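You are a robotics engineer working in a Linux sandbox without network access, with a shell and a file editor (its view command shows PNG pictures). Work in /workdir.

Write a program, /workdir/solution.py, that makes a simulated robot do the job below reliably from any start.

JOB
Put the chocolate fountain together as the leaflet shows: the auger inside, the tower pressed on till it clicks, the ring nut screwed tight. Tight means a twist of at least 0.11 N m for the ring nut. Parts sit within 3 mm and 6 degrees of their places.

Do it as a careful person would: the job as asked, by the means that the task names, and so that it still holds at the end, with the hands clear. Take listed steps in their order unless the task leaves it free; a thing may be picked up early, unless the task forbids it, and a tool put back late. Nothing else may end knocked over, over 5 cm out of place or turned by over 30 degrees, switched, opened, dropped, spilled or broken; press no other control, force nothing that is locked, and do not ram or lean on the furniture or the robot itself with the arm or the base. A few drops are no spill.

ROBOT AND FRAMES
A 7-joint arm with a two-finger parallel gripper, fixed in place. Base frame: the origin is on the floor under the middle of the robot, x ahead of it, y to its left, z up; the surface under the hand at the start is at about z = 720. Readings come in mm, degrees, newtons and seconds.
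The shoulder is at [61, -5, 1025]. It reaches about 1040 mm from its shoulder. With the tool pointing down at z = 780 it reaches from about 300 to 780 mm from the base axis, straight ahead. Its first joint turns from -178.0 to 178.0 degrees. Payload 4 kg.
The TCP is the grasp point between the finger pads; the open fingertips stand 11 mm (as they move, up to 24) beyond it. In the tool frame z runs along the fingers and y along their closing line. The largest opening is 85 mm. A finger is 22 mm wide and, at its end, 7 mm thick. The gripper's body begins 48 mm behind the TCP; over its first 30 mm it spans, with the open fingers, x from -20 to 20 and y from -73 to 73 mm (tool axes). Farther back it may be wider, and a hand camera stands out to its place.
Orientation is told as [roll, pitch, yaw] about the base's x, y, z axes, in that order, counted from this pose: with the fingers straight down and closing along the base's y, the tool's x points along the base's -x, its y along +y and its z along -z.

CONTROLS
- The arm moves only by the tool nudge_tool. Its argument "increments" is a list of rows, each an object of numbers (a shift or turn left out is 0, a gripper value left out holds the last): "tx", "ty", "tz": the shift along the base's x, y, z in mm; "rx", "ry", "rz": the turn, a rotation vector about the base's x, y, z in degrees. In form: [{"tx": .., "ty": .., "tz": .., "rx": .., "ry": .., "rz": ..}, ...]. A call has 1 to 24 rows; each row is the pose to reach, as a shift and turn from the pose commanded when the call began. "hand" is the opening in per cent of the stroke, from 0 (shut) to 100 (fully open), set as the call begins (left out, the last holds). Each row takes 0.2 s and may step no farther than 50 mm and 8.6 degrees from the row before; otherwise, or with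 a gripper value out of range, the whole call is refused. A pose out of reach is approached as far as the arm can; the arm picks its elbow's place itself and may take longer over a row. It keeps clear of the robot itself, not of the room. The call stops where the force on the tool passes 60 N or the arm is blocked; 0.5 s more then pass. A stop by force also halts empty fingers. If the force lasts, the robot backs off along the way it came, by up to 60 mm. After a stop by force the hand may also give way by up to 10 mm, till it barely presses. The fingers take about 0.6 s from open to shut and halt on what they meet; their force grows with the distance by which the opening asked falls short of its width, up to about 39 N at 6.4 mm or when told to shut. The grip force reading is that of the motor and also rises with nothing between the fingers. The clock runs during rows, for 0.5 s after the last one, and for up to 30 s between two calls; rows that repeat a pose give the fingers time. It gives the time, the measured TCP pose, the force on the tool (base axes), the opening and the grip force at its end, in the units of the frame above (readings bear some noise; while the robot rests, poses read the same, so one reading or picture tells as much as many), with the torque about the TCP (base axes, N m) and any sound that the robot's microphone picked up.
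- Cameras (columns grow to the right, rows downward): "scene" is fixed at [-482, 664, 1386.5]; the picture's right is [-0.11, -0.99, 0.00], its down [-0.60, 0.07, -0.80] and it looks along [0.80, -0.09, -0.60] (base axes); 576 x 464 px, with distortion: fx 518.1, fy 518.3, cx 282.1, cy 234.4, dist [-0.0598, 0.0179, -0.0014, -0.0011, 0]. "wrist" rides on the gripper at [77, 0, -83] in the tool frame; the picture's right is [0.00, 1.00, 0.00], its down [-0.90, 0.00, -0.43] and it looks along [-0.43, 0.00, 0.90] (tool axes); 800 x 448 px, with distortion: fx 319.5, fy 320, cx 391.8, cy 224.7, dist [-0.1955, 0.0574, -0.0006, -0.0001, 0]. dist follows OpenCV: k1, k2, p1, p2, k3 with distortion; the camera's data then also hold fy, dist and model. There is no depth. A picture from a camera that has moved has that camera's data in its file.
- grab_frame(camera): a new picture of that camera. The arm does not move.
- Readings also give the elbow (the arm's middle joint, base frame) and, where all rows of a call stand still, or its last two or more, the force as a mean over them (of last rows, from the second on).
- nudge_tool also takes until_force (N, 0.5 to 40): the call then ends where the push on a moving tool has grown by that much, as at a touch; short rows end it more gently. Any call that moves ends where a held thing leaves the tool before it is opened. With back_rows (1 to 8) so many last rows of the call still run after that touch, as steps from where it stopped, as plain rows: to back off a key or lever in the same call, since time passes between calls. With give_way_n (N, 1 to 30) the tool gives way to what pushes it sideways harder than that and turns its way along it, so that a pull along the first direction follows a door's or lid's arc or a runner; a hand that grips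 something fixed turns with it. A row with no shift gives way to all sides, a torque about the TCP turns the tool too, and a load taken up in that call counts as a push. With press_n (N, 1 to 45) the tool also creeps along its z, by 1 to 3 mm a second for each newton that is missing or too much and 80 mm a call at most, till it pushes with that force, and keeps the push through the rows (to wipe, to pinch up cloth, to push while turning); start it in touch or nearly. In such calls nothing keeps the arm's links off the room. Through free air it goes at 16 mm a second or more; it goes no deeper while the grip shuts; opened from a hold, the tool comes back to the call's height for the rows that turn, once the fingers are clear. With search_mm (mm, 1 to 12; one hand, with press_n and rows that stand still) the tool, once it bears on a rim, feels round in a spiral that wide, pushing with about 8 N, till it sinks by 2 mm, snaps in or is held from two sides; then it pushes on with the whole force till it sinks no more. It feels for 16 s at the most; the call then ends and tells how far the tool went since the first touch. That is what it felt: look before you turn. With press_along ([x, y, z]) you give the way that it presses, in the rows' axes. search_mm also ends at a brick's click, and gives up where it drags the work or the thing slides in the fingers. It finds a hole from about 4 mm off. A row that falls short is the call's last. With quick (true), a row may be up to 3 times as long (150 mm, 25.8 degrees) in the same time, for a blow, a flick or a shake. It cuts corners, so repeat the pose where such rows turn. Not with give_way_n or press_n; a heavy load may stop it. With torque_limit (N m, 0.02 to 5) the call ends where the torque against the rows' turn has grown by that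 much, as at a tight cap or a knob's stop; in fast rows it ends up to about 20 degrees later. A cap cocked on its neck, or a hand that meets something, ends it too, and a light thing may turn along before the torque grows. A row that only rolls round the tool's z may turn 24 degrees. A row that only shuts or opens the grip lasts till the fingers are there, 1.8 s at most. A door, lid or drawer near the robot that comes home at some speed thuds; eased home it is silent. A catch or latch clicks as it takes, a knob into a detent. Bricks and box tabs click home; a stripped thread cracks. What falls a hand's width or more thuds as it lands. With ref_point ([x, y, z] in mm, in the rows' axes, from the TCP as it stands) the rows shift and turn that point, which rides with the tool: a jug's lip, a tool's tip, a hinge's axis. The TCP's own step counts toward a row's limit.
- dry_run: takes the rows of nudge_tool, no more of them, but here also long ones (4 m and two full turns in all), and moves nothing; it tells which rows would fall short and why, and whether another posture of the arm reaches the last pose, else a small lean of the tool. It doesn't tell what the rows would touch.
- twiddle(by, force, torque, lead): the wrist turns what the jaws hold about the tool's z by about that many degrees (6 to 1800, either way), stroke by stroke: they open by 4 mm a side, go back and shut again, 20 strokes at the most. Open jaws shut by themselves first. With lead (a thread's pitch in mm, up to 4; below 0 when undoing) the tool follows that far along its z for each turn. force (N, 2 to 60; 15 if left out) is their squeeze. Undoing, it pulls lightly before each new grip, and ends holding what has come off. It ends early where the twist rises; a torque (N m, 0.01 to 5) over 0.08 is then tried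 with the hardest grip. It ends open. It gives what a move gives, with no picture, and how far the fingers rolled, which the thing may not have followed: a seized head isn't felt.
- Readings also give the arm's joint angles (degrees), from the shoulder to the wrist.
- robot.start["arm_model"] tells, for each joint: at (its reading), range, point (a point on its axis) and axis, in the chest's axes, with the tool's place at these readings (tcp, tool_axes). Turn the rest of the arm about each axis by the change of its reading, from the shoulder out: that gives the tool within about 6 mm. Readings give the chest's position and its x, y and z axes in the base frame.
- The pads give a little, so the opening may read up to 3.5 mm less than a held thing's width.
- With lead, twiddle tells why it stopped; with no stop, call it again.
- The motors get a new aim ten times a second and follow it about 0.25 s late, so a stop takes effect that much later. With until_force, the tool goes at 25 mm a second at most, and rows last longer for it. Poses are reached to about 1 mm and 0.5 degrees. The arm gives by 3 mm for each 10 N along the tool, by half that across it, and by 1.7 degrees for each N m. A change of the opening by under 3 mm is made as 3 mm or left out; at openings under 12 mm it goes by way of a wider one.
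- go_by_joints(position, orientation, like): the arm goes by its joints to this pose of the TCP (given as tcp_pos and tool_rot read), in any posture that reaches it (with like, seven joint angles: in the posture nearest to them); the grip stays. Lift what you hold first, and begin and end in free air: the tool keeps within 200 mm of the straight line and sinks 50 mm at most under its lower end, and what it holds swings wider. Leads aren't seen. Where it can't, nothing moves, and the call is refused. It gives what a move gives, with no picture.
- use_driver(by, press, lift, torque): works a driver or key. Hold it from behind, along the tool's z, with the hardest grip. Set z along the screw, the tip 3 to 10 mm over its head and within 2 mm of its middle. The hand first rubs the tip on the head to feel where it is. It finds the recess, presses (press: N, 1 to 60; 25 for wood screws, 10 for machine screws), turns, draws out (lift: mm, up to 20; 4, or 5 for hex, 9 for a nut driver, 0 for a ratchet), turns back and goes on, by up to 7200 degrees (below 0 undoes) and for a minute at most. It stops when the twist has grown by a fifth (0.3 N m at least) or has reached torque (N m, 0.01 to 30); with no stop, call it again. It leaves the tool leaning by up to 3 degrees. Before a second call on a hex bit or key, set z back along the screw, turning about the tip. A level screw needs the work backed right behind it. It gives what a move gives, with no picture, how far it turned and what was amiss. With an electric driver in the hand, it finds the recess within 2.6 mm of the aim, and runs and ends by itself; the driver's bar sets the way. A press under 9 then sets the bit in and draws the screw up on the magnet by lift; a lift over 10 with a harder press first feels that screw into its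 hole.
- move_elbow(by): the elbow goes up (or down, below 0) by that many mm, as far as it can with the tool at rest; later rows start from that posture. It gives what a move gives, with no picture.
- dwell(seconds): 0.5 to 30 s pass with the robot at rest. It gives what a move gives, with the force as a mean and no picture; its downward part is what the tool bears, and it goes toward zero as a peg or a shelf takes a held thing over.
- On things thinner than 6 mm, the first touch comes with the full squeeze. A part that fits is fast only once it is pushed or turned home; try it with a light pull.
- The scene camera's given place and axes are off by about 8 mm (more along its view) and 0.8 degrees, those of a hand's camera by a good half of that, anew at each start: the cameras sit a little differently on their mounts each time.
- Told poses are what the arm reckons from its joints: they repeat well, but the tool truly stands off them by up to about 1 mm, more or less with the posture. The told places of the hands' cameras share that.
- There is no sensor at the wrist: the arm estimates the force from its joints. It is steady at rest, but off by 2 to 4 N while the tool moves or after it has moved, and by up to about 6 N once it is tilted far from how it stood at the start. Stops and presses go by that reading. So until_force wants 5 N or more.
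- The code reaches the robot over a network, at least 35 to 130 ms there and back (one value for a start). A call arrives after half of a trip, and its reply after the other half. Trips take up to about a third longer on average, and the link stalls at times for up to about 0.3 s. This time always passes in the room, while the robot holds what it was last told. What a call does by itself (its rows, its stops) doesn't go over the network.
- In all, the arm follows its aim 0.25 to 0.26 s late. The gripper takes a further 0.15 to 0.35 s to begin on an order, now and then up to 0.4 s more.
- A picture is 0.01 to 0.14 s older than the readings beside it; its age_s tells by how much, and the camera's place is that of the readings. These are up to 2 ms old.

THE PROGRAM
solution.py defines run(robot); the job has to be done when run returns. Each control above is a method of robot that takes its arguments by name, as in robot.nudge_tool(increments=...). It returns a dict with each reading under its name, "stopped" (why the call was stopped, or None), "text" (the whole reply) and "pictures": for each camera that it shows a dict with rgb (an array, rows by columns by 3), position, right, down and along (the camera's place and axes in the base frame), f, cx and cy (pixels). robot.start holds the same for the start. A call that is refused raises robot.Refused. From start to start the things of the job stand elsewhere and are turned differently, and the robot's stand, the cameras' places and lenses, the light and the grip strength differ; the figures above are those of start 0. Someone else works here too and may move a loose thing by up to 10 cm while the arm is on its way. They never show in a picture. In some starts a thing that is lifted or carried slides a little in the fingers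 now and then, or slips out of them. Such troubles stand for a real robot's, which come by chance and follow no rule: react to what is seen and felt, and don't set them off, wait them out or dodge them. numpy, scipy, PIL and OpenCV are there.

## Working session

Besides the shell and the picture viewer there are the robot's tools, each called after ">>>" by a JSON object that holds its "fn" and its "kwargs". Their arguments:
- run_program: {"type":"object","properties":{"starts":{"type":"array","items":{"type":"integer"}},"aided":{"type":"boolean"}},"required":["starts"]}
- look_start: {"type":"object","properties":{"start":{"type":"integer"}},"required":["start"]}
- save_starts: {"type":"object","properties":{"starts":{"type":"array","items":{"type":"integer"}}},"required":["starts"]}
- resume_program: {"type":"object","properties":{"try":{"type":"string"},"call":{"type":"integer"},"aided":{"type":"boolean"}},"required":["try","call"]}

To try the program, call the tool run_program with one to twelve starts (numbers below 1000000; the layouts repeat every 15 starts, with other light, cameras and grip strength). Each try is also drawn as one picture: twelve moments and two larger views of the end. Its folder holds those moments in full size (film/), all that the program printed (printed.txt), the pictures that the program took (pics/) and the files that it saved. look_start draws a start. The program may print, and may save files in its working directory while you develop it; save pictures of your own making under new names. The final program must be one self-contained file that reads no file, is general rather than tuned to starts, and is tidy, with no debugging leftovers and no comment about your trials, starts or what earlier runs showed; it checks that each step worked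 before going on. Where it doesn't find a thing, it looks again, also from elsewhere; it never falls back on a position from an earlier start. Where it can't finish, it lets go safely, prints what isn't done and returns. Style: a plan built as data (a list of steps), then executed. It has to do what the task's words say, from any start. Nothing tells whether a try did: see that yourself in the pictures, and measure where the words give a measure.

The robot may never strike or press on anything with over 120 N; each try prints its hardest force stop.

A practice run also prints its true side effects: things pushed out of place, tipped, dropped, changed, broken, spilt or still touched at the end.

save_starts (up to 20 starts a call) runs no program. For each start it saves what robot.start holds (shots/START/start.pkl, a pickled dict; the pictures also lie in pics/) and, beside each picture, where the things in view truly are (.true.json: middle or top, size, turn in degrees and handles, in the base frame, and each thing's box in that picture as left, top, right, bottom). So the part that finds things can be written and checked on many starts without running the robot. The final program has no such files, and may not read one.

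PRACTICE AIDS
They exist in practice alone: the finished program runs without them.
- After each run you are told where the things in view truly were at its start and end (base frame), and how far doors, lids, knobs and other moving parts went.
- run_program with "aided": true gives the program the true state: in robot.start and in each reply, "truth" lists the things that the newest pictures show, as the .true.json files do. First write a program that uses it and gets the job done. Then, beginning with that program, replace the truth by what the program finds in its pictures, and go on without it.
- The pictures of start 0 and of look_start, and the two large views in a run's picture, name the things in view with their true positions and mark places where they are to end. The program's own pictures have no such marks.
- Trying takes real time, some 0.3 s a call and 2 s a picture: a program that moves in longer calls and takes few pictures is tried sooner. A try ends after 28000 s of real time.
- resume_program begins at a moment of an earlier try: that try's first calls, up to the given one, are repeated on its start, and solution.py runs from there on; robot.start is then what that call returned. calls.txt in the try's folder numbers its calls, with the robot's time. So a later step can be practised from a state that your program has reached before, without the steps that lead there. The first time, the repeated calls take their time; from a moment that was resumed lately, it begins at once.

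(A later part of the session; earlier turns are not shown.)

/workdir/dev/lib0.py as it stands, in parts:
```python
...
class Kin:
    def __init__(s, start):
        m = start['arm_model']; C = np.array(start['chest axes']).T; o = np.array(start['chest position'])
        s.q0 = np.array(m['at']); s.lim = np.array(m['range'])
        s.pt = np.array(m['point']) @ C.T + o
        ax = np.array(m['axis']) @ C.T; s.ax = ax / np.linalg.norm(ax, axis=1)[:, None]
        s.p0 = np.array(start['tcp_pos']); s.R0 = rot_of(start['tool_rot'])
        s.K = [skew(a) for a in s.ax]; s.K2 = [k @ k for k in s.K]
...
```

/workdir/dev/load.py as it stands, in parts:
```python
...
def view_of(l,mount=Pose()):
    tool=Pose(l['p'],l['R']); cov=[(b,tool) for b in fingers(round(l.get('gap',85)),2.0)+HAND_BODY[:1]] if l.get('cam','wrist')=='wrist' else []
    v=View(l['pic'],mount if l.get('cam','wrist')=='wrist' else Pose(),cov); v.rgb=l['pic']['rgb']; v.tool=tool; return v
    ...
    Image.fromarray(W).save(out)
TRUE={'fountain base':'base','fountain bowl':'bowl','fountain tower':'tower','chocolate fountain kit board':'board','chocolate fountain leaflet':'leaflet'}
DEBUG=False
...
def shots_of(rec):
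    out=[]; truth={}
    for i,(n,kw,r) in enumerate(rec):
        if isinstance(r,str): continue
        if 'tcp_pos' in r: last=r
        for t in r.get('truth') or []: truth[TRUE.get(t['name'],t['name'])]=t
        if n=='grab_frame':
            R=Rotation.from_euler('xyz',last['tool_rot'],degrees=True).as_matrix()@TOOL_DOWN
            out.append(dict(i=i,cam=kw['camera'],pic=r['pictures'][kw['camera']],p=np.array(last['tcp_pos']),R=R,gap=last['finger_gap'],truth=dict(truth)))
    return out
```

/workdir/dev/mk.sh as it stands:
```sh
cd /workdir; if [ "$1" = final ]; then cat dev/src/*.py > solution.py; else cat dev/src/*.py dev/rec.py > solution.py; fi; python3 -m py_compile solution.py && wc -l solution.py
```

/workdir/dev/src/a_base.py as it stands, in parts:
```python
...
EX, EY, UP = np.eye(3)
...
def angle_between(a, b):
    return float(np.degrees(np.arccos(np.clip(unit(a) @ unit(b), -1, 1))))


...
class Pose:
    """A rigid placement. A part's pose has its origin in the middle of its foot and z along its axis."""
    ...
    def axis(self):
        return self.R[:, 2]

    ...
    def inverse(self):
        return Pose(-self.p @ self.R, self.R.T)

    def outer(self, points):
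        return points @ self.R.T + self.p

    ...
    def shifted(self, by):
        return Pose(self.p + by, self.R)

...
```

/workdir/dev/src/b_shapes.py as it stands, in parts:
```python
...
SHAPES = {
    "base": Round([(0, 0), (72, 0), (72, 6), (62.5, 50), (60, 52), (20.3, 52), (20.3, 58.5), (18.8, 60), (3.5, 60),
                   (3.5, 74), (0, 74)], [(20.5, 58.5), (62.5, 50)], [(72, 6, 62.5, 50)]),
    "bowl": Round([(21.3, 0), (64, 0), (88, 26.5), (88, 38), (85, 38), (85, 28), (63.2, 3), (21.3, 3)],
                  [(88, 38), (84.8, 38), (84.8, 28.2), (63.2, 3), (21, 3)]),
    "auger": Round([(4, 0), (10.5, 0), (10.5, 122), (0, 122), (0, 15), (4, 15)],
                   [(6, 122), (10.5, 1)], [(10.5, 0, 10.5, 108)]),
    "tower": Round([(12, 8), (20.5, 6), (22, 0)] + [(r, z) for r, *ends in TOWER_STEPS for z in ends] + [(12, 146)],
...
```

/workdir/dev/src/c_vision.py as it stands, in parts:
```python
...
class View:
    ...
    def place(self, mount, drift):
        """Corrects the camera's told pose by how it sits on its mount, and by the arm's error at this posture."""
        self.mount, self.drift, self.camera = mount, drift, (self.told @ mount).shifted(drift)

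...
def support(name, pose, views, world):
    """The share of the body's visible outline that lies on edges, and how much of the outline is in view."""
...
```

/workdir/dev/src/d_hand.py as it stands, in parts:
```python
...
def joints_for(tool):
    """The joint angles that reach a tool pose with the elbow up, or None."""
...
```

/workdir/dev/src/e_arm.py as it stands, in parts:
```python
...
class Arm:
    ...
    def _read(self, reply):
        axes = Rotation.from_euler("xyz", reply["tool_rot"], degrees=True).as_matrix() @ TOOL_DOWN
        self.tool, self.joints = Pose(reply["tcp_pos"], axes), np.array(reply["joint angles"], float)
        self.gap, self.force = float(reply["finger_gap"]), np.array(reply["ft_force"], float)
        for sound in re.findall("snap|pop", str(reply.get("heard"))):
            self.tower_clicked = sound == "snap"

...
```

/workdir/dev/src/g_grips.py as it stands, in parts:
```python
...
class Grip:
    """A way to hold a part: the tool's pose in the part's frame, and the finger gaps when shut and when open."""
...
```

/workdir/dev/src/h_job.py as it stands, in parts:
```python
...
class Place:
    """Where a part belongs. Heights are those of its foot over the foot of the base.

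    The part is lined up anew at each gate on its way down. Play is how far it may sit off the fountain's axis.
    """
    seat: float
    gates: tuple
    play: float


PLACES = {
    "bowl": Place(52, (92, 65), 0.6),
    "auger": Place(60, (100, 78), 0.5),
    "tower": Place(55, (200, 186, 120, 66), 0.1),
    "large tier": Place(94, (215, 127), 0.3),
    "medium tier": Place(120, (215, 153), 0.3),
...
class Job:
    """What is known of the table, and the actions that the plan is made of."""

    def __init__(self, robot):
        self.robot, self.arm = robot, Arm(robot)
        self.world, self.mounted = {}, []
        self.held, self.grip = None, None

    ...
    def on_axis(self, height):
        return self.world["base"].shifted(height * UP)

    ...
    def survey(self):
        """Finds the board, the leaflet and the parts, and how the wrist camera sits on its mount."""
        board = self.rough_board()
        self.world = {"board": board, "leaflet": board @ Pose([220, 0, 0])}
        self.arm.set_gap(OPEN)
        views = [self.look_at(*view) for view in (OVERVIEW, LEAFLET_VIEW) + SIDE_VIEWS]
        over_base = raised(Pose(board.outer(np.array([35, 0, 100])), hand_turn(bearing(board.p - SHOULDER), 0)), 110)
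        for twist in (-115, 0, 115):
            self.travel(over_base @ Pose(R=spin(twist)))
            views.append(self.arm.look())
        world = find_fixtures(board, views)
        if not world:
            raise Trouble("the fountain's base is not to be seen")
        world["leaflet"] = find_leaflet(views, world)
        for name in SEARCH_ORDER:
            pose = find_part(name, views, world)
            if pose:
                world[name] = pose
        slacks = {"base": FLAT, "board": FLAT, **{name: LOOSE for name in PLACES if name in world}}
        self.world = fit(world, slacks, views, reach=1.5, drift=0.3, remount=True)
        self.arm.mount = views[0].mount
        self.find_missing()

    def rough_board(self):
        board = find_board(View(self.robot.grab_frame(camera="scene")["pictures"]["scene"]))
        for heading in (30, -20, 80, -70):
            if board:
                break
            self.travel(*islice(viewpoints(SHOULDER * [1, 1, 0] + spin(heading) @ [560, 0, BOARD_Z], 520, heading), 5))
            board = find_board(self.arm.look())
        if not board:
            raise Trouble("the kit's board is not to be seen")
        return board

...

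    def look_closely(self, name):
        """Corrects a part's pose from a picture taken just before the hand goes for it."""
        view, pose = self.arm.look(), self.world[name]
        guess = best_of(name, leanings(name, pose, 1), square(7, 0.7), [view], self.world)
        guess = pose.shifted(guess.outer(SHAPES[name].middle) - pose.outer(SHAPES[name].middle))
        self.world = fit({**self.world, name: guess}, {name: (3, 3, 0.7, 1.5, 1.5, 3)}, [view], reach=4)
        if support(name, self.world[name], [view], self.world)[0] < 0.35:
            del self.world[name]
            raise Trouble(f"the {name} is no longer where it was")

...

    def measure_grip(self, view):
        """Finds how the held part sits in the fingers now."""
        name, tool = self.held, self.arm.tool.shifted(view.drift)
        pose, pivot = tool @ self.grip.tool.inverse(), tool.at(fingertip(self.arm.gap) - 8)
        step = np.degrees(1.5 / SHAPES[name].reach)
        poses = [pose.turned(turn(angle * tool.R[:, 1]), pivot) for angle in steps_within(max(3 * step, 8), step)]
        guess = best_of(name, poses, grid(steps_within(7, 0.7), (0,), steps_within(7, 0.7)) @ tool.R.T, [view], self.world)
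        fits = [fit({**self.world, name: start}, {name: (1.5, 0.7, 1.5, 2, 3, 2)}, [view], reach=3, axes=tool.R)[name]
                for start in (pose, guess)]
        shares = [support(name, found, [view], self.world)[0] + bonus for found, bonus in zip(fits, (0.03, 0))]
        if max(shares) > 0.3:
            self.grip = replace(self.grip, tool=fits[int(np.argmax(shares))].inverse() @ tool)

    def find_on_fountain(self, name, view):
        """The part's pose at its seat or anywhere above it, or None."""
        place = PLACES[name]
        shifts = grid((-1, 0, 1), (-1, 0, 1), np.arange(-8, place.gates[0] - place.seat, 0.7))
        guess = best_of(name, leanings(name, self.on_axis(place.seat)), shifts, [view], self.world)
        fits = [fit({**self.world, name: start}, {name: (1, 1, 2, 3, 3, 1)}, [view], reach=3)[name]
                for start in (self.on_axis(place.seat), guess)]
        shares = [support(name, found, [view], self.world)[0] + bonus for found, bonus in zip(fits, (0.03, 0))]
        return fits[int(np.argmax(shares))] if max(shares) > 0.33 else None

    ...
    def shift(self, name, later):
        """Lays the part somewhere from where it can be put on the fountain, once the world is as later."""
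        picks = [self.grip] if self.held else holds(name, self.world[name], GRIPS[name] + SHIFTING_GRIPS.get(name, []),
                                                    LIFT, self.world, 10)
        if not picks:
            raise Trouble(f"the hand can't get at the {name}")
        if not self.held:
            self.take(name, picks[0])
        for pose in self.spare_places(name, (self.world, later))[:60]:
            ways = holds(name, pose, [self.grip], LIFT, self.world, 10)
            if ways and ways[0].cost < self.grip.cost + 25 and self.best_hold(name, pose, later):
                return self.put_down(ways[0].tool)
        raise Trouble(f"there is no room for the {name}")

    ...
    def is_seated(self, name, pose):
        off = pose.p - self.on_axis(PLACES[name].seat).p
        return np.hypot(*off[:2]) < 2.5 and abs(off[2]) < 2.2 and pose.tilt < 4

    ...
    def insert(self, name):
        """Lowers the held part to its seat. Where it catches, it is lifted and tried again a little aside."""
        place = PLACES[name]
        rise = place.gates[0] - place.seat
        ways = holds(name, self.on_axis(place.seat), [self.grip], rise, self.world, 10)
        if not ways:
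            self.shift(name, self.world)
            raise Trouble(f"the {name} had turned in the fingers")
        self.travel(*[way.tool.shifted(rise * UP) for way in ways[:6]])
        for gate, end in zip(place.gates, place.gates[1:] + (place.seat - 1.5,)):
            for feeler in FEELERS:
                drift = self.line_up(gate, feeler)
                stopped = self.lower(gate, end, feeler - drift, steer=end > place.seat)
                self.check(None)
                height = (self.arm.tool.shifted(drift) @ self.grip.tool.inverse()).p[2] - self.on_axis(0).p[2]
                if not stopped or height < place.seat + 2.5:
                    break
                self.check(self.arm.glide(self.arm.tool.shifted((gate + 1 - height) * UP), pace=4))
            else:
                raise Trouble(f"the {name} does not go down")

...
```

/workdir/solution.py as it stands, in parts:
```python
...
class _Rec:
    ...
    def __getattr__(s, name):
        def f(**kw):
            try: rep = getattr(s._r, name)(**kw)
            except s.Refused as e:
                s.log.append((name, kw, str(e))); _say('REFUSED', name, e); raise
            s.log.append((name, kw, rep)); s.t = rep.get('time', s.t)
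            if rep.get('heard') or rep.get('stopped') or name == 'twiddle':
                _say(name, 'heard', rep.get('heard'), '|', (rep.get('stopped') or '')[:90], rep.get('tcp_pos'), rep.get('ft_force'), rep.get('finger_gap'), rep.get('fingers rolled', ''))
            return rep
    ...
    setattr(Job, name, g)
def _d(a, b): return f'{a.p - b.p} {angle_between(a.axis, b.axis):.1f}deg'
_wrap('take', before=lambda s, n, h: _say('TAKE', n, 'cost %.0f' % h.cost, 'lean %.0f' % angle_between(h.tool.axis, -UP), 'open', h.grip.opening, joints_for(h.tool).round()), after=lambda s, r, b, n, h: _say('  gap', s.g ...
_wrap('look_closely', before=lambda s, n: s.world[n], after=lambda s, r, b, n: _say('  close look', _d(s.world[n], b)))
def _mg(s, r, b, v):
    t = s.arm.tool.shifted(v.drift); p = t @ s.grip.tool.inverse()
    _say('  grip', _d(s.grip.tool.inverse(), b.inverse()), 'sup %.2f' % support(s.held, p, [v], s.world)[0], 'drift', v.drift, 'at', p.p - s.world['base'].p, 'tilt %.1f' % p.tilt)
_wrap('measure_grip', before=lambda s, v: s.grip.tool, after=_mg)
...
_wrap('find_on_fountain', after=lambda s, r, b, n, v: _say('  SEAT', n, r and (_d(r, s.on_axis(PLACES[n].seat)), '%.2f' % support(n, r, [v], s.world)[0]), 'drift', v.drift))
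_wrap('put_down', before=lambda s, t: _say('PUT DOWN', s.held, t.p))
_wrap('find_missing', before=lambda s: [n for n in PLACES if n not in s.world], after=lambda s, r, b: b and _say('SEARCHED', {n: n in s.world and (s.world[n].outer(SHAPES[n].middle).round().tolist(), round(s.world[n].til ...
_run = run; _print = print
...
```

View /tmp/m.png

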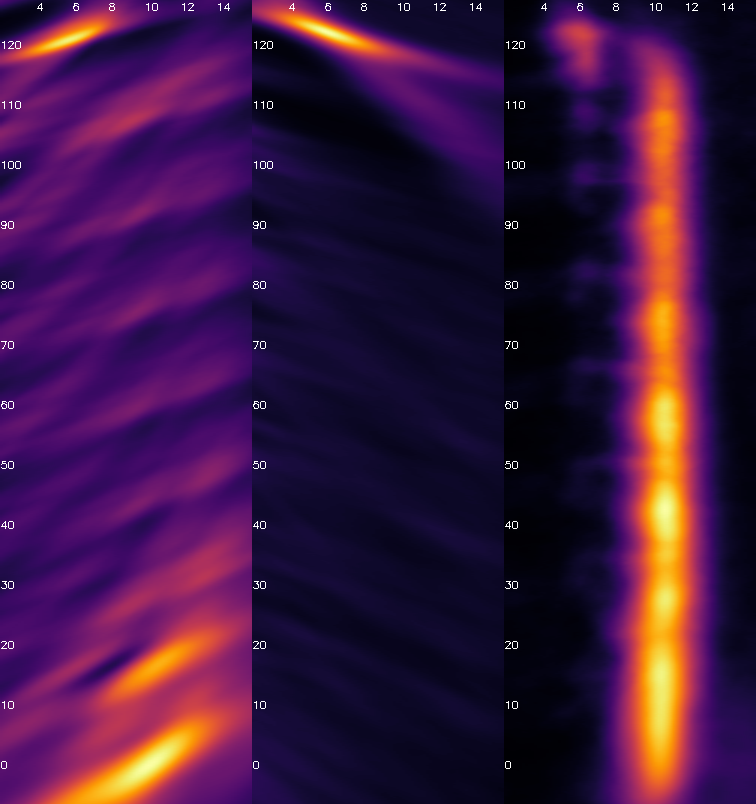

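```bash
cd /workdir; python3 - <<'E'
import re
def sub(f,a,b,n=1):
    s=open(f).read(); assert s.count(a)>=1,(f,a); open(f,'w').write(s.replace(a,b) if n==0 else s.replace(a,b,n))
sub('dev/src/b_shapes.py','[(6, 122), (10.5, 1)], [(10.5, 0, 10.5, 108)]),','[(6.2, 122), (10.5, 17), (10.5, 0)], [(10.6, 0, 10.6, 108)]),')
h='dev/src/h_job.py'
sub(h,'''    The part is lined up anew at each gate on its way down. Play is how far it may sit off the fountain's axis.
    """
    seat: float
    gates: tuple
    play: float
''','''    The part is lined up anew at each gate on its way down. Play is how far it may sit off the fountain's axis,
    leeway how far from its seat its height may be read when it is there.
    """
    seat: float
    gates: tuple
    play: float
    leeway: float = 2.3
''')
sub(h,'Place(60, (100, 78), 0.5)','Place(60, (100, 82), 0.5, leeway=7)')
sub(h,'abs(off[2]) < 2.2','abs(off[2]) < PLACES[name].leeway')
sub(h,'(place.seat - 1.5,)','(place.seat - place.leeway,)')
sub(h,'height < place.seat + 2.5','height < place.seat + place.leeway')
E
cat > dev/rec.py <<'E'


# ---- practice recorder
import pickle as _pickle, traceback as _tb, time as _time
np.set_printoptions(suppress=True, precision=1, linewidth=200)
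_LOG, _SNAPS, _TRUTH = [], [], {}
_NAMES = {'fountain base': 'base', 'fountain bowl': 'bowl', 'fountain tower': 'tower', 'chocolate fountain kit board': 'board', 'chocolate fountain leaflet': 'leaflet'}
def _say(*a): _LOG.append(f'[{len(_R.log) - 1} p{len(_SNAPS) - 1} {_R.t:.0f}s] ' + ' '.join(str(x) for x in a))
def _lean(rep): return {k: rep[k] for k in rep.keys() if k not in ('pictures', 'arm_model')}
class _Rec:
    def __init__(s, robot):
        s._r = robot; s.start = robot.start; s.Refused = robot.Refused; s.log = [('start', {}, _lean(robot.start))]; s.t = 0
    def __getattr__(s, name):
        def f(**kw):
            try: rep = getattr(s._r, name)(**kw)
            except s.Refused as e:
                s.log.append((name, kw, str(e))); _say('REFUSED', name, e); raise
            s.log.append((name, kw, _lean(rep))); s.t = rep.get('time', s.t)
            if name == 'grab_frame':
                _TRUTH.clear(); _TRUTH.update({_NAMES.get(t['name'], t['name']): t for t in rep.get('truth') or []})
                j = _JOB[0]; P = lambda p: (p.p, p.R)
                _SNAPS.append(dict(i=len(s.log) - 1, cam=kw['camera'], world={n: P(p) for n, p in j.world.items()}, held=j.held, mounted=list(j.mounted),
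                                   grip=j.grip and (P(j.grip.tool), j.grip.width, j.grip.opening, j.grip.cost), mount=P(j.arm.mount), tool=P(j.arm.tool), gap=j.arm.gap, joints=j.arm.joints, truth=dict(_TRUTH)))
            if rep.get('heard') or rep.get('stopped') or name == 'twiddle':
                _say(name, 'heard', rep.get('heard'), '|', (rep.get('stopped') or '').replace('the force on the tool changed by as much as was asked', 'TOUCH').split('; the commanded')[0][:110], rep.get('tcp_pos'), rep.get('ft_force'), rep.get('finger_gap'), rep.get('fingers rolled', ''))
            return rep
        return f
_JOB = []
def _wrap(name, after=None, before=None):
    f = getattr(Job, name)
    def g(self, *a, **k):
        b = before(self, *a) if before else None
        r = f(self, *a, **k)
        if after: after(self, r, b, *a)
        return r
    setattr(Job, name, g)
def _d(a, b): return f'{a.p - b.p} {angle_between(a.axis, b.axis):.1f}deg'
def _err(n, p): return f"ERR {p.outer(SHAPES[n].middle) - _TRUTH[n]['centre']} tilt {p.tilt:.0f}/{_TRUTH[n]['tilt']}" if n in _TRUTH and p else ''
_wrap('__init__', before=lambda s, r: _JOB.insert(0, s))
_wrap('take', before=lambda s, n, h: _say('TAKE', n, 'cost %.0f' % h.cost, 'lean %.0f' % angle_between(h.tool.axis, -UP), 'open', h.grip.opening, joints_for(h.tool).round()), after=lambda s, r, b, n, h: _say('  gap', s.grip.width))
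_wrap('look_closely', before=lambda s, n: s.world[n], after=lambda s, r, b, n: _say('  close look', _d(s.world[n], b), _err(n, s.world[n])))
def _mg(s, r, b, v):
    t = s.arm.tool.shifted(v.drift); p = t @ s.grip.tool.inverse()
    _say('  grip', _d(s.grip.tool.inverse(), b.inverse()), 'sup %.2f' % support(s.held, p, [v], s.world)[0], 'drift', v.drift, 'at', p.p - s.world['base'].p, 'tilt %.1f' % p.tilt, _err(s.held, p))
_wrap('measure_grip', before=lambda s, v: s.grip.tool, after=_mg)
def _at(s): p = s.arm.tool @ s.grip.tool.inverse(); return p.p - s.world['base'].p
_low = Job.lower
def _lower(s, a, e, o, *m, **k):
    b = _at(s) - o; r = _low(s, a, e, o, *m, **k); _say('  lower', b, '->', _at(s) - o, 'F', s.arm.force); return r
Job.lower = _lower
_wrap('find_on_fountain', after=lambda s, r, b, n, v: _say('  SEAT', n, r and (_d(r, s.on_axis(PLACES[n].seat)), '%.2f' % support(n, r, [v], s.world)[0]), 'drift', v.drift, _err(n, r), _err('base', s.world['base'])))
_wrap('put_down', before=lambda s, t: _say('PUT DOWN', s.held, t.p))
_wrap('find_missing', before=lambda s: [n for n in PLACES if n not in s.world], after=lambda s, r, b: b and _say('SEARCHED', {n: n in s.world and (s.world[n].outer(SHAPES[n].middle).round().tolist(), round(s.world[n].tilt)) for n in b}))
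_run = run; _print = print
def print(*a): _print(*a); _say('>>>', *a)
def run(robot):
    global _R
    _R = _Rec(robot); t0 = _time.process_time()
    try: _run(_R)
    except Exception: print(_tb.format_exc())
    finally:
        _say('CPU %.0f s' % (_time.process_time() - t0))
        open('log.txt', 'w').write('\n'.join(_LOG) + '\n')
        _pickle.dump((_R.log, _SNAPS), open('snaps.pkl', 'wb'))
E
cat >> dev/load.py <<'E'
import json,os
def run_dir(run): return sorted(glob.glob(f'/workdir/runs/*{run}*' if run[0]!='s' else f'/workdir/runs/*{run}'))[-1]
def snaps_of(run):
    d=run_dir(run); log,S=pickle.load(open(d+'/snaps.pkl','rb'))
    files=sorted((f for f in glob.glob(d+'/pics/*.png') if not os.path.basename(f).startswith('000')),key=lambda f:int(os.path.basename(f).split('_')[0]))
    assert len(files)==len(S),(len(files),len(S))
    for s,f in zip(S,files): s['file']=f
    return log,S
class _Arm: pass
def job_at(s):
    d=json.load(open(s['file'][:-4]+'.json')); d['rgb']=np.array(Image.open(s['file']).convert('RGB'))
    j=Job.__new__(Job); j.arm=_Arm(); j.arm.tool=Pose(*s['tool']); j.arm.gap=s['gap']; j.arm.mount=Pose(*s['mount']); j.arm.joints=s['joints']
    j.world={n:Pose(*p) for n,p in s['world'].items()}; j.held=s['held']; j.mounted=list(s['mounted']); j.grip=s['grip'] and Grip(Pose(*s['grip'][0]),*s['grip'][1:])
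    v=view_of(dict(pic=d,p=j.arm.tool.p,R=j.arm.tool.R,gap=s['gap'],cam=s['cam']),j.arm.mount); j.arm.look=lambda:v
    return j,v
def full_world(j,v):
    w=dict(j.world)
    if j.held: w[j.held]=j.arm.tool.shifted(v.drift)@j.grip.tool.inverse()
    return w
E
sh dev/mk.sh
```

```text
1494 solution.py
```

>>> {"fn": "run_program", "kwargs": {"starts": [16], "aided": true}}

```text
start 16: the program ran to its end; ended at 1177 s after 624 calls; force stops 0; side effects: none; picture: runs/015_start16/film.png
truly, at the start (base frame, mm): crown middle [440.0, 479.0, 731.0], turned 151.0 degrees; fountain bowl middle [625.0, 425.0, 745.0], turned -90.0 degrees; auger middle [670.0, 70.0, 787.0], turned -90.0 degrees; large tier middle [468.0, -52.0, 739.0], turned -83.0 degrees; medium tier middle [495.0, 340.0, 739.0], turned -90.0 degrees; small tier middle [451.0, 143.0, 739.0], turned -25.0 degrees; fountain tower middle [677.0, -75.0, 748.0], turned 3.0 degrees; ring nut middle [738.0, 179.0, 735.0], turned -97.0 degrees; chocolate fountain kit board middle [580.0, 220.0, 730.0], turned -90.0 degrees; fountain base middle [625.0, 220.0, 763.0], turned -90.0 degrees
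truly, at the end (base frame, mm): crown middle [627.0, 220.0, 912.0], turned -47.0 degrees; fountain bowl middle [627.0, 221.0, 797.0], turned -165.0 degrees; auger middle [627.0, 221.0, 847.0], turned -79.0 degrees; large tier middle [628.0, 220.0, 834.0], turned -89.0 degrees; medium tier middle [627.0, 219.0, 860.0], turned -137.0 degrees; small tier middle [627.0, 220.0, 886.0], turned 36.0 degrees; fountain tower middle [627.0, 221.0, 854.0], turned 133.0 degrees; ring nut middle [627.0, 221.0, 921.0], turned 46.0 degrees; fountain base middle [627.0, 221.0, 763.0], turned -89.0 degrees; chocolate fountain kit board middle [581.0, 220.0, 730.0], turned -90.0 degrees
put the bowl on the base: the bowl does not sit right
put the crown on: the crown has left the fingers
screw the ring nut tight: the ring nut is not tight
screw the ring nut tight: the tower does not click
screw the ring nut tight: the tower does not click
The fountain is put together.
```

```bash
cd /workdir; cut -c1-190 runs/015_start16/log.txt
```

```text
[27 p7 53s] TAKE ring nut cost 4 lean 7 open 56 [ 16.  66.   0.  49.   3.  59. -17.]
[31 p8 90s]   close look [-0.2  0.5  0.1] 0.2deg ERR [0.3 0.  0.6] tilt 13/13
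[37 p9 99s]   grip [-0.1 -0.3 -0.1] 0.9deg sup 0.75 drift [-0. -0. -0.] at [109.5 -40.8  33.4] tilt 14.3 ERR [-0.6  0.1  1.1] tilt 14/13
[37 p9 99s]   gap 39.6
[37 p9 99s] PUT DOWN ring nut [579.8  73.7 759.6]
[42 p10 111s]   grip [-1.8 -0.6 -0.5] 0.6deg sup 0.75 drift [-0. -0. -0.] at [ -45.  -148.3   35.1] tilt 0.6 ERR [0.1 0.7 1.1] tilt 1/1
[44 p10 115s] nudge_tool heard None | stopped in row 6: TOUCH [580.0, 73.6, 761.3] [0.7, 0.0, 0.5] 38.9 
[52 p12 128s] TAKE bowl cost 24 lean 25 open 30 [55. 65.  0. 55. 29. 61. -9.]
[56 p13 134s]   close look [-0.2 -0.4  0.3] 0.1deg ERR [ 0.3 -0.6  0.8] tilt 0/0
[66 p14 146s]   grip [0. 0. 0.] 0.0deg sup 0.19 drift [-0. -0. -0.] at [  0.4 203.9  35.9] tilt 0.3 ERR [-4.6 -2.2 -2.1] tilt 0/4
[66 p14 146s]   gap 5.0
[70 p15 152s]   grip [0. 0. 0.] 0.0deg sup 0.17 drift [-0.6  0.7 -0.7] at [-0.1  0.7 91.1] tilt 0.2 ERR [-5.   3.6 -2.9] tilt 0/4
[74 p15 157s]   lower [-0.   0.2 92.5] -> [-0.4 -0.3 63.7] F [-0.4  0.7 -0.6]
[76 p16 158s]   grip [0. 0. 0.] 0.0deg sup 0.18 drift [ 0.2  0.3 -1.2] at [ 1.2 -0.2 64.2] tilt 0.3 ERR [-3.8  2.6 -3.8] tilt 0/4
[78 p16 162s] nudge_tool heard None | stopped in row 8: TOUCH [609.8, 306.6, 823.5] [-0.1, 0.6, 2.2] 4.3 
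[78 p16 162s]   lower [-0.2  0.  65.4] -> [ 0.5  0.2 57. ] F [-0.1  0.6  2.2]
[81 p17 164s]   grip [0. 0. 0.] 0.0deg sup 0.17 drift [ 0.4  0.6 -1. ] at [ 0.4  0.1 64.4] tilt 0.2 ERR [-3.5  3.  -3.6] tilt 0/5
[87 p17 171s] nudge_tool heard None | stopped in row 8: TOUCH [611.0, 307.2, 823.4] [0.4, -0.8, 1.8] 4.3 
[87 p17 171s]   lower [-0.7 -0.5 65.2] -> [-0.3  0.9 57.2] F [ 0.4 -0.8  1.8]
[90 p18 174s]   grip [0. 0. 0.] 0.0deg sup 0.15 drift [ 0.2  0.1 -1.1] at [ 1.2 -0.3 63.2] tilt 0.1 ERR [-4.6  2.5 -4.8] tilt 0/5
[96 p18 181s]   lower [-0.1 -0.3 64.7] -> [ 0.5  1.1 55. ] F [1.6 1.6 5.3]
[100 p19 187s]   SEAT bowl ('[0.2 1.5 8.2] 4.9deg', '0.43') drift [-0.3  0.5 -0.5] ERR [-3.4  2.4  2.2] tilt 5/7 ERR [ 0.2 -0.1 -0. ] tilt 0/0
[100 p19 187s] >>> put the bowl on the base: the bowl does not sit right
[105 p20 196s] TAKE bowl cost 22 lean 20 open 30 [40. 47.  0. 79. 25. 55. -9.]
[109 p21 202s]   close look [ 2.7 -2.9 -0.9] 2.0deg ERR [ 0.  -0.5  1.2] tilt 7/7
[115 p22 211s]   grip [ 0.2  1.2 -0.3] 0.7deg sup 0.72 drift [-0.  0. -0.] at [ 4.3 -1.6 95.2] tilt 7.1 ERR [-0.4  0.2  1. ] tilt 7/7
[115 p22 211s]   gap 7.3
[119 p23 216s]   grip [-0.1 -0.1  0.8] 0.1deg sup 0.75 drift [-0.3  0.6 -0.3] at [-0.   0.6 90.5] tilt 0.2 ERR [0.1 0.4 0.5] tilt 0/0
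[126 p23 224s]   lower [ 0.6  0.9 92.3] -> [ 0.3  0.  65. ] F [ 0.2  0.4 -0.1]
[128 p24 225s]   grip [ 0.4 -0.1 -0.1] 0.1deg sup 0.74 drift [ 0.1  0.4 -0.9] at [ 1.1  0.1 64.9] tilt 0.3 ERR [ 0.2  0.9 -0.1] tilt 0/0
[132 p24 230s]   lower [-0.1 -0.2 64.4] -> [ 0.6  0.4 52.3] F [-1.3  0.1  1. ]
[136 p25 234s]   SEAT bowl ('[ 0.2 -0.3  0.6] 0.1deg', '0.77') drift [ 0.2  0.2 -0.4] ERR [ 0.4 -0.4  0.6] tilt 0/0 ERR [ 0.2 -0.1 -0. ] tilt 0/0
[139 p26 239s] TAKE auger cost 0 lean 0 open 37 [ 7. 51.  0. 63.  0. 66. -7.]
[143 p27 245s]   close look [1.2 0.9 0.3] 0.8deg ERR [0.2 0.1 0.6] tilt 1/0
[154 p28 258s]   grip [-0.8  0.2 -1.7] 1.5deg sup 0.77 drift [-0. -0. -0.] at [  44.5 -150.    37. ] tilt 0.9 ERR [1.4 0.4 2. ] tilt 1/0
[154 p28 258s]   gap 20.8
[159 p29 265s]   grip [ 0.9  0.2 -1. ] 0.2deg sup 0.66 drift [-0.6  0.5 -0.6] at [ -0.1   1.  100.2] tilt 0.3 ERR [1.5 0.8 3.2] tilt 0/1
[162 p29 269s]   lower [  0.4  -0.5 100.1] -> [-1.  -1.2 82.1] F [-0.2 -2.1 -1.4]
[164 p30 270s]   grip [ 0.  -0.  -0.5] 0.3deg sup 0.64 drift [-0.9  0.3 -0.6] at [-1.1 -1.  83.1] tilt 0.4 ERR [1.2 1.2 3.1] tilt 0/1
[170 p30 278s] nudge_tool heard None | stopped in row 13: TOUCH [622.1, 218.3, 910.2] [1.5, 0.9, 1.5] 20.8 
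[170 p30 278s]   lower [ 0.2 -0.1 81.9] -> [ 0.4  0.6 63.3] F [1.5 0.9 1.5]
[174 p31 282s]   SEAT auger ('[1.1 1.1 6.3] 0.3deg', '0.65') drift [-0.5  0.5 -0.4] ERR [1.6 1.  6.3] tilt 0/0 ERR [ 0.2 -0.1 -0. ] tilt 0/0
[177 p32 286s] TAKE tower cost 16 lean 11 open 68.4 [-12.  59.   0.  65.  -9.  63.  20.]
[182 p33 294s]   close look [ 1.7 -3.4 -0.4] 1.0deg ERR [ 1.4 -0.3  2. ] tilt 94/94
[190 p34 305s]   grip [-0.4 -0.3  0.7] 0.2deg sup 0.65 drift [0. 0. 0.] at [ -20.  -301.5   63. ] tilt 93.7 ERR [0.8 0.2 1.2] tilt 94/94
[190 p34 305s]   gap 46.9
[190 p34 305s] PUT DOWN tower [591.4 461.7 759.6]
[196 p35 320s]   grip [-1.3 -1.  -0.9] 1.6deg sup 0.72 drift [-0. -0.  0.] at [-52.  274.3  62.8] tilt 95.8 ERR [ 0.6 -0.7  1.5] tilt 96/96
[202 p36 330s] TAKE tower cost 22 lean 18 open 64.3 [ 31.  67.   0.  49. -20.  60. -82.]
[206 p37 334s]   close look [-0.4  0.5 -0.9] 0.6deg ERR [ 0.5 -0.4  0.9] tilt 94/94
[215 p38 346s]   grip [-0.1 -1.3  0.5] 0.1deg sup 0.69 drift [-0. -0. -0.] at [-42.1 280.2  62.3] tilt 94.0 ERR [0.2 0.2 1.2] tilt 94/94
[215 p38 346s]   gap 42.9
[221 p39 359s]   grip [0.7 1.  2.8] 0.4deg sup 0.46 drift [0.1 0.5 0.1] at [  3.    2.2 200.3] tilt 0.3 ERR [ 1.5  1.2 -0.7] tilt 0/0
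[224 p40 361s]   grip [-0.   0.   0.2] 0.0deg sup 0.45 drift [0.1 0.4 0. ] at [ -0.2  -0.2 199.6] tilt 0.2 ERR [ 1.2  1.8 -0.4] tilt 0/0
[225 p40 363s]   lower [ -0.2  -0.2 199.6] -> [  0.5  -0.2 185.9] F [-2.1 -1.4 -2.1]
[227 p41 364s]   grip [ 0.4 -0.   0.2] 0.1deg sup 0.45 drift [ 0.1  0.5 -0.1] at [  0.8   0.1 186.3] tilt 0.5 ERR [ 1.4  2.  -0.7] tilt 0/1
[232 p41 372s]   lower [ -0.    0.1 185.9] -> [ -0.2   0.2 120.8] F [-2.6 -0.8 -0.4]
[234 p42 373s]   grip [-0.5 -0.   0.2] 0.0deg sup 0.48 drift [0.3 0.5 0.3] at [ -0.    0.3 120.8] tilt 0.1 ERR [ 1.2  2.1 -0.2] tilt 0/0
[243 p42 383s]   lower [  0.3   0.4 120. ] -> [-0.3  0.2 65.9] F [-2.9 -1.3 -0.2]
[245 p43 384s]   grip [ 0.2  0.4 -0. ] 0.2deg sup 0.49 drift [-0.1  0.4  0.4] at [-0.4 -0.2 66.6] tilt 0.3 ERR [ 1.   2.  -0.4] tilt 0/0
[246 p43 388s] nudge_tool heard None | stopped in row 8: TOUCH [615.5, 210.4, 850.0] [-4.1, 0.6, 0.9] 42.9 
[246 p43 388s]   lower [-0.4 -0.2 66.6] -> [ 0.9  0.6 56.3] F [-4.1  0.6  0.9]
[247 p43 389s] nudge_tool heard snap |  [616.5, 211.3, 847.8] [-7.3, -0.2, 20.0] 42.9 
[252 p44 396s]   SEAT tower ('[-0.1  0.3  0.4] 0.3deg', '0.70') drift [-0.1  0.7  0.3] ERR [-0.1 -0.2  0.4] tilt 0/0 ERR [ 0.2 -0.1 -0. ] tilt 0/0
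[258 p45 410s] TAKE large tier cost 34 lean 50 open 66.6 [  17.   62.    0.   83.   32.   78. -156.]
[264 p46 422s]   close look [ 0.8  0.5 -0.4] 0.3deg ERR [0.4 0.9 1.4] tilt 0/0
[270 p47 432s]   grip [ 0.4 -0.3  0.1] 0.2deg sup 0.77 drift [-0.  0. -0.] at [-156.8 -271.1   36. ] tilt 0.2 ERR [0.3 0.8 1.5] tilt 0/0
[270 p47 432s]   gap 50.5
[275 p48 439s]   grip [ 1.  -0.2  1.6] 0.4deg sup 0.77 drift [ 0.1 -0.7 -1.2] at [  1.2  -2.4 213.9] tilt 0.6 ERR [ 0.5  0.4 -0.6] tilt 1/1
[281 p48 448s]   lower [ -0.2   0.  214.8] -> [  0.1   0.4 127.4] F [0.4 1.4 0.6]
[283 p49 449s]   grip [ 0.3 -0.2 -0. ] 0.2deg sup 0.77 drift [-0.1 -1.  -2.3] at [  0.2   0.2 126.4] tilt 0.2 ERR [ 0.4 -0.  -1.1] tilt 0/0
[284 p49 454s]   lower [  0.2   0.2 126.4] -> [ 0.2 -0.1 93.3] F [0.1 0.2 4. ]
[288 p50 459s]   SEAT large tier ('[ 0.2 -0.4  0.3] 0.1deg', '0.67') drift [ 0.1 -1.1 -1.3] ERR [ 0.4 -0.6 -0.2] tilt 0/0 ERR [ 0.2 -0.1 -0. ] tilt 0/0
[292 p51 467s] TAKE medium tier cost 28 lean 15 open 62.8 [ 44.  46.   0.  97.  22.  28. -63.]
[296 p52 473s]   close look [-0.  -0.7  0.1] 0.2deg ERR [ 0.3 -0.5  1.3] tilt 0/0
[302 p53 482s]   grip [-0.2 -0.4 -0.1] 0.3deg sup 0.80 drift [ 0. -0. -0.] at [-130.3  120.3   35.7] tilt 0.2 ERR [-0.1 -0.9  1.2] tilt 0/0
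[302 p53 482s]   gap 46.9
[307 p54 491s]   grip [0.2 0.3 0.3] 0.1deg sup 0.77 drift [-0.   0.4 -0.8] at [  0.5  -0.1 214.3] tilt 0.1 ERR [-0.3 -0.3 -0.2] tilt 0/0
[313 p54 498s]   lower [  0.2   0.1 214.6] -> [ -1.    0.3 152.7] F [0.1 0.2 1. ]
[315 p55 500s]   grip [-0.3 -0.4  0.9] 0.7deg sup 0.68 drift [-0.3  0.2 -0.8] at [ -1.1   0.5 152.4] tilt 0.8 ERR [ 0.   0.2 -0.1] tilt 1/1
[321 p55 508s]   lower [  0.8   0.3 152.6] -> [ -0.1  -0.4 120.4] F [-2.1 -2.4  3.2]
[325 p56 514s]   SEAT medium tier ('[-0.4 -0.6 -0. ] 1.1deg', '0.57') drift [-0.4  0.4 -1.5] ERR [ 0.  -0.6 -0.5] tilt 1/0 ERR [ 0.2 -0.1 -0. ] tilt 0/0
[329 p57 519s] TAKE small tier cost 31 lean 15 open 58 [  28.   44.    0.  102.   15.   46. -145.]
[334 p58 530s]   close look [-0.1 -0.1 -0. ] 0.6deg ERR [-0.   0.2  1.7] tilt 0/0
[340 p59 539s]   grip [-0.5 -0.8 -0.1] 0.3deg sup 0.76 drift [-0.  0. -0.] at [-173.7  -76.8   36.4] tilt 0.2 ERR [0.5 0.1 0.9] tilt 0/0
[340 p59 539s]   gap 42.2
[346 p60 553s]   grip [2.4 0.5 1.2] 0.3deg sup 0.69 drift [ 0.2  0.6 -1.2] at [  3.3   1.6 213.9] tilt 0.5 ERR [ 0.6  0.4 -0.6] tilt 0/1
[353 p61 559s]   grip [ 0.6  0.  -0.1] 0.1deg sup 0.70 drift [ 0.   0.4 -1.2] at [  0.7   0.1 214.8] tilt 0.6 ERR [ 0.  -0.1 -0.7] tilt 1/1
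[361 p61 568s]   lower [ -1.    0.  215.6] -> [ -0.4  -0.3 174.9] F [ 0.  -0.9 -0.4]
[363 p62 569s]   grip [-0.2 -0.1  0.4] 0.1deg sup 0.68 drift [-0.3  0.2 -0.7] at [ -0.6  -0.2 175.5] tilt 0.3 ERR [-0.5 -0.3 -0. ] tilt 0/0
[369 p62 577s]   lower [ -0.1   0.3 175.3] -> [  0.4  -0.2 146.3] F [-1.6 -1.5  1.8]
[373 p63 582s]   SEAT small tier ('[ 0.5  0.  -0.4] 0.4deg', '0.59') drift [-0.1  0.5 -1.3] ERR [-0.3 -0.1 -0.9] tilt 0/0 ERR [ 0.2 -0.1 -0. ] tilt 0/0
[376 p64 586s] TAKE crown cost 1 lean 10 open 72.8 [52. 53.  0. 82.  2. 35. -9.]
[380 p65 593s]   close look [ 0.  -0.9 -0.1] 0.2deg ERR [ 0.7 -0.8  0.6] tilt 0/0
[384 p65 602s] nudge_tool heard None | stopped in row 6: the held thing left the tool [439.4, 477.0, 784.8] [-1.9, 0.0, -1.0] 31.4 
[384 p65 602s] >>> put the crown on: the crown has left the fingers
[398 p69 620s] SEARCHED {'crown': ([440.0, 479.0, 732.0], 1)}
[398 p69 620s] TAKE crown cost 1 lean 9 open 72.8 [52. 53.  0. 82.  1. 35. -7.]
[404 p70 631s]   close look [-0.  -0.8 -0.3] 0.7deg ERR [ 0.9 -0.3  0.4] tilt 0/0
[413 p71 643s]   grip [ 0.4  0.3 -0.4] 0.3deg sup 0.81 drift [-0.  0. -0.] at [-184.9  257.6   35.6] tilt 0.3 ERR [ 0.2 -0.5  0.6] tilt 0/0
[413 p71 643s]   gap 55.1
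[417 p72 649s]   grip [-0.6 -0.3  0.9] 2.5deg sup 0.79 drift [-0.3  0.3 -1.2] at [ -0.7   0.7 215.8] tilt 2.6 ERR [-0.4 -0.4 -0.2] tilt 3/3
[424 p73 655s]   grip [-0.4 -0.4 -0. ] 0.4deg sup 0.79 drift [ 0.   0.4 -1.5] at [ -0.   -0.3 216.9] tilt 0.2 ERR [ 0.2 -0.4 -1.1] tilt 0/0
[426 p73 658s]   lower [ -0.1   0.  218.2] -> [ -0.   0. 205.] F [ 0.5 -2.  -0.5]
[428 p74 659s]   grip [-0.8  0.2  1.7] 4.3deg sup 0.78 drift [-0.2  0.2 -1.1] at [ -0.6  -0.5 203.5] tilt 4.5 ERR [-0.1 -0.4 -0.5] tilt 5/5
[435 p75 664s]   grip [-0.3  0.3  0.5] 0.6deg sup 0.82 drift [-0.4  0.6 -1.3] at [ -0.1   0.3 204.6] tilt 0.7 ERR [ 0.1  0.2 -1.4] tilt 1/0
[437 p75 669s]   lower [  0.2   0.2 204.9] -> [  0.3  -0.1 180.1] F [-2.5 -0.7  2.3]
[441 p76 674s]   SEAT crown ('[ 0.5  0.  -0.4] 0.7deg', '0.81') drift [-0.3  0.4 -0.8] ERR [-0.4 -0.1 -0.4] tilt 1/0 ERR [ 0.2 -0.1 -0. ] tilt 0/0
[444 p77 679s] TAKE ring nut cost 20 lean 8 open 56 [ 7. 45.  0. 99. -3. 28. 16.]
[449 p78 687s]   close look [-0.7 -1.2 -0.5] 1.0deg ERR [-0.4 -0.4 -0.2] tilt 1/0
[456 p79 697s]   grip [ 0.4 -0.1 -1. ] 0.6deg sup 0.74 drift [ 0. -0. -0.] at [ -45.3 -149.1   36. ] tilt 0.5 ERR [-0.1 -0.2  1. ] tilt 0/0
[456 p79 697s]   gap 38.9
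[461 p80 704s]   grip [-0.6  0.2 -2.9] 0.4deg sup 0.66 drift [-0.4  0.3 -1. ] at [ -1.2   0.  219.9] tilt 0.6 ERR [-0.2 -0.1 -0.1] tilt 1/1
[463 p80 707s]   lower [  0.1   0.1 217.7] -> [ -0.7  -0.4 205.1] F [-0.6 -0.7 -0.4]
[465 p81 708s]   grip [-0.1  0.1  0.5] 0.2deg sup 0.69 drift [-0.5  0.1 -0.9] at [ -0.6  -0.3 205. ] tilt 0.1 ERR [-0.5 -0.5 -1. ] tilt 0/0
[468 p81 713s]   lower [  0.2   0.2 204.9] -> [ -0.3  -0.2 190. ] F [-0.8 -2.2  2.4]
[472 p82 718s]   SEAT ring nut ('[-0.3 -0.  -0. ] 0.6deg', '0.65') drift [-0.4  0.3 -0.6] ERR [-0.2 -0.1 -0. ] tilt 1/0 ERR [ 0.2 -0.1 -0. ] tilt 0/0
[484 p83 740s] twiddle heard pop | it has come off its thread and is still held [624.5, 219.0, 947.7] [-1.3, -3.0, -1.5] 39.9 184.0
[489 p83 748s] nudge_tool heard snap |  [625.1, 219.8, 939.1] [-7.5, -4.7, 31.0] 39.6 
[497 p83 778s] twiddle heard pop | it has come off its thread and is still held [624.7, 219.2, 943.1] [-1.2, 0.1, 0.9] 38.9 0.0
[501 p83 784s] nudge_tool heard snap |  [624.8, 219.5, 939.6] [-4.3, 0.4, 34.7] 38.3 
[505 p83 795s] nudge_tool heard None | stopped in row 2: the held thing left the tool [625.0, 219.0, 935.5] [0.9, -0.8, 0.0] 54.8 
[506 p83 805s] twiddle heard pop | the jaws are shut, and hold nothing [625.7, 218.1, 939.0] [0.9, -1.4, -0.8] 45.9 0.0
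[508 p83 808s] nudge_tool heard snap |  [627.6, 216.9, 937.2] [-0.7, -3.5, 22.3] 45.9 
[512 p83 814s] nudge_tool heard None | stopped in row 2: the held thing left the tool [625.3, 220.9, 935.2] [-0.5, -1.2, 0.2] 56.1 
[513 p83 830s] twiddle heard None | the twist at the wrist rose to the torque asked for [625.4, 219.5, 939.7] [-0.8, -1.4, 0.1] 58.1 54.0
[517 p84 834s]   SEAT ring nut ('[-0.4  0.2 -1.6] 0.4deg', '0.77') drift [-0.4 -0.2 -1.5] ERR [-0.2  0.  -0.6] tilt 0/0 ERR [ 0.2 -0.1 -0. ] tilt 0/0
[517 p84 834s] >>> screw the ring nut tight: the ring nut is not tight
[526 p85 858s] twiddle heard pop | it has come off its thread and is still held [625.6, 220.0, 947.8] [-1.3, -0.5, -0.6] 39.6 41.0
[531 p85 866s] >>> screw the ring nut tight: the tower does not click
[532 p85 868s] nudge_tool heard snap |  [628.4, 221.1, 939.0] [-0.8, -0.9, -0.6] 50.8 
[533 p85 869s] nudge_tool heard None | stopped in row 2: TOUCH [628.5, 221.6, 938.8] [-1.0, -1.4, 4.7] 41.2 
[541 p86 884s] twiddle heard pop | it has come off its thread and is still held [625.7, 220.1, 947.9] [-2.7, -0.7, -0.3] 39.9 31.0
[546 p86 892s] >>> screw the ring nut tight: the tower does not click
[547 p86 895s] nudge_tool heard snap |  [628.0, 221.4, 938.6] [-2.5, -1.0, -0.3] 51.5 
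[548 p86 896s] nudge_tool heard None | stopped in row 2: TOUCH [627.4, 222.3, 938.6] [-3.5, -0.4, 2.9] 42.2 
[556 p87 928s] twiddle heard pop |  [625.5, 220.0, 946.6] [-2.2, -1.4, -1.9] 58.7 300.0
[560 p87 935s] nudge_tool heard snap |  [625.9, 219.0, 938.9] [-10.7, -5.6, 33.8] 38.9 
[565 p87 947s] nudge_tool heard None | stopped in row 2: the held thing left the tool [626.0, 219.0, 937.6] [0.0, -0.1, -1.2] 56.4 
[566 p87 955s] twiddle heard None | it has come off its thread and is still held [626.4, 219.8, 939.6] [-2.4, -0.4, 2.2] 39.3 147.0
[567 p87 960s] nudge_tool heard pop |  [626.7, 220.7, 940.8] [-0.5, -2.4, -2.2] 39.3 
[573 p87 986s] twiddle heard None |  [625.3, 219.1, 939.9] [1.2, -1.1, 0.0] 58.4 300.0
[575 p87 990s] nudge_tool heard snap |  [625.9, 219.3, 939.4] [-2.7, -2.3, 22.0] 39.3 
[579 p87 1001s] nudge_tool heard pop | stopped in row 2: the held thing left the tool [625.0, 218.8, 935.2] [0.6, -1.1, 2.4] 54.5 
[580 p87 1010s] twiddle heard None | the jaws are shut, and hold nothing [626.0, 217.7, 937.8] [0.9, -1.4, -0.3] 46.5 0.0
[583 p87 1015s] nudge_tool heard snap |  [628.1, 216.8, 936.6] [-1.6, -5.2, 27.6] 46.5 
[588 p87 1023s] nudge_tool heard pop | stopped in row 2: the held thing left the tool [624.7, 222.1, 936.3] [-0.9, -1.8, -0.5] 52.1 
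[589 p87 1045s] twiddle heard None |  [625.7, 221.2, 940.0] [-0.4, -2.1, -0.7] 69.6 300.0
[591 p87 1048s] nudge_tool heard snap |  [625.6, 220.5, 939.1] [-6.1, -2.6, 22.2] 39.6 
[596 p87 1059s] nudge_tool heard pop | stopped in row 1: the held thing left the tool [628.0, 219.8, 940.7] [-2.0, -0.8, -1.4] 52.8 
[597 p87 1080s] twiddle heard None |  [627.3, 220.2, 939.7] [0.4, -2.2, 0.5] 58.4 300.0
[599 p87 1084s] nudge_tool heard snap |  [626.5, 219.5, 939.4] [-7.0, -5.2, 22.6] 39.6 
[604 p87 1095s] nudge_tool heard pop | stopped in row 2: the held thing left the tool [629.9, 216.8, 942.1] [-1.7, -2.3, -1.8] 49.5 
[605 p87 1117s] twiddle heard None |  [626.9, 218.2, 942.0] [-0.1, -1.1, -0.8] 60.1 300.0
[607 p87 1121s] nudge_tool heard snap |  [627.6, 218.6, 939.3] [-5.4, -2.1, 22.0] 39.9 
[616 p87 1164s] twiddle heard None | the twist at the wrist rose to the torque asked for [626.4, 219.8, 941.6] [-0.2, -1.7, -1.5] 59.7 242.0
[620 p88 1168s]   SEAT ring nut ('[ 0.3  0.1 -6.6] 0.1deg', '0.74') drift [-2.2 -0.1 -1.2] ERR [-1.5 -1.  -0.6] tilt 0/0 ERR [-1.8 -1.1 -0. ] tilt 0/0
[624 p89 1177s] >>> The fountain is put together.
[624 p89 1177s] CPU 93 s
```

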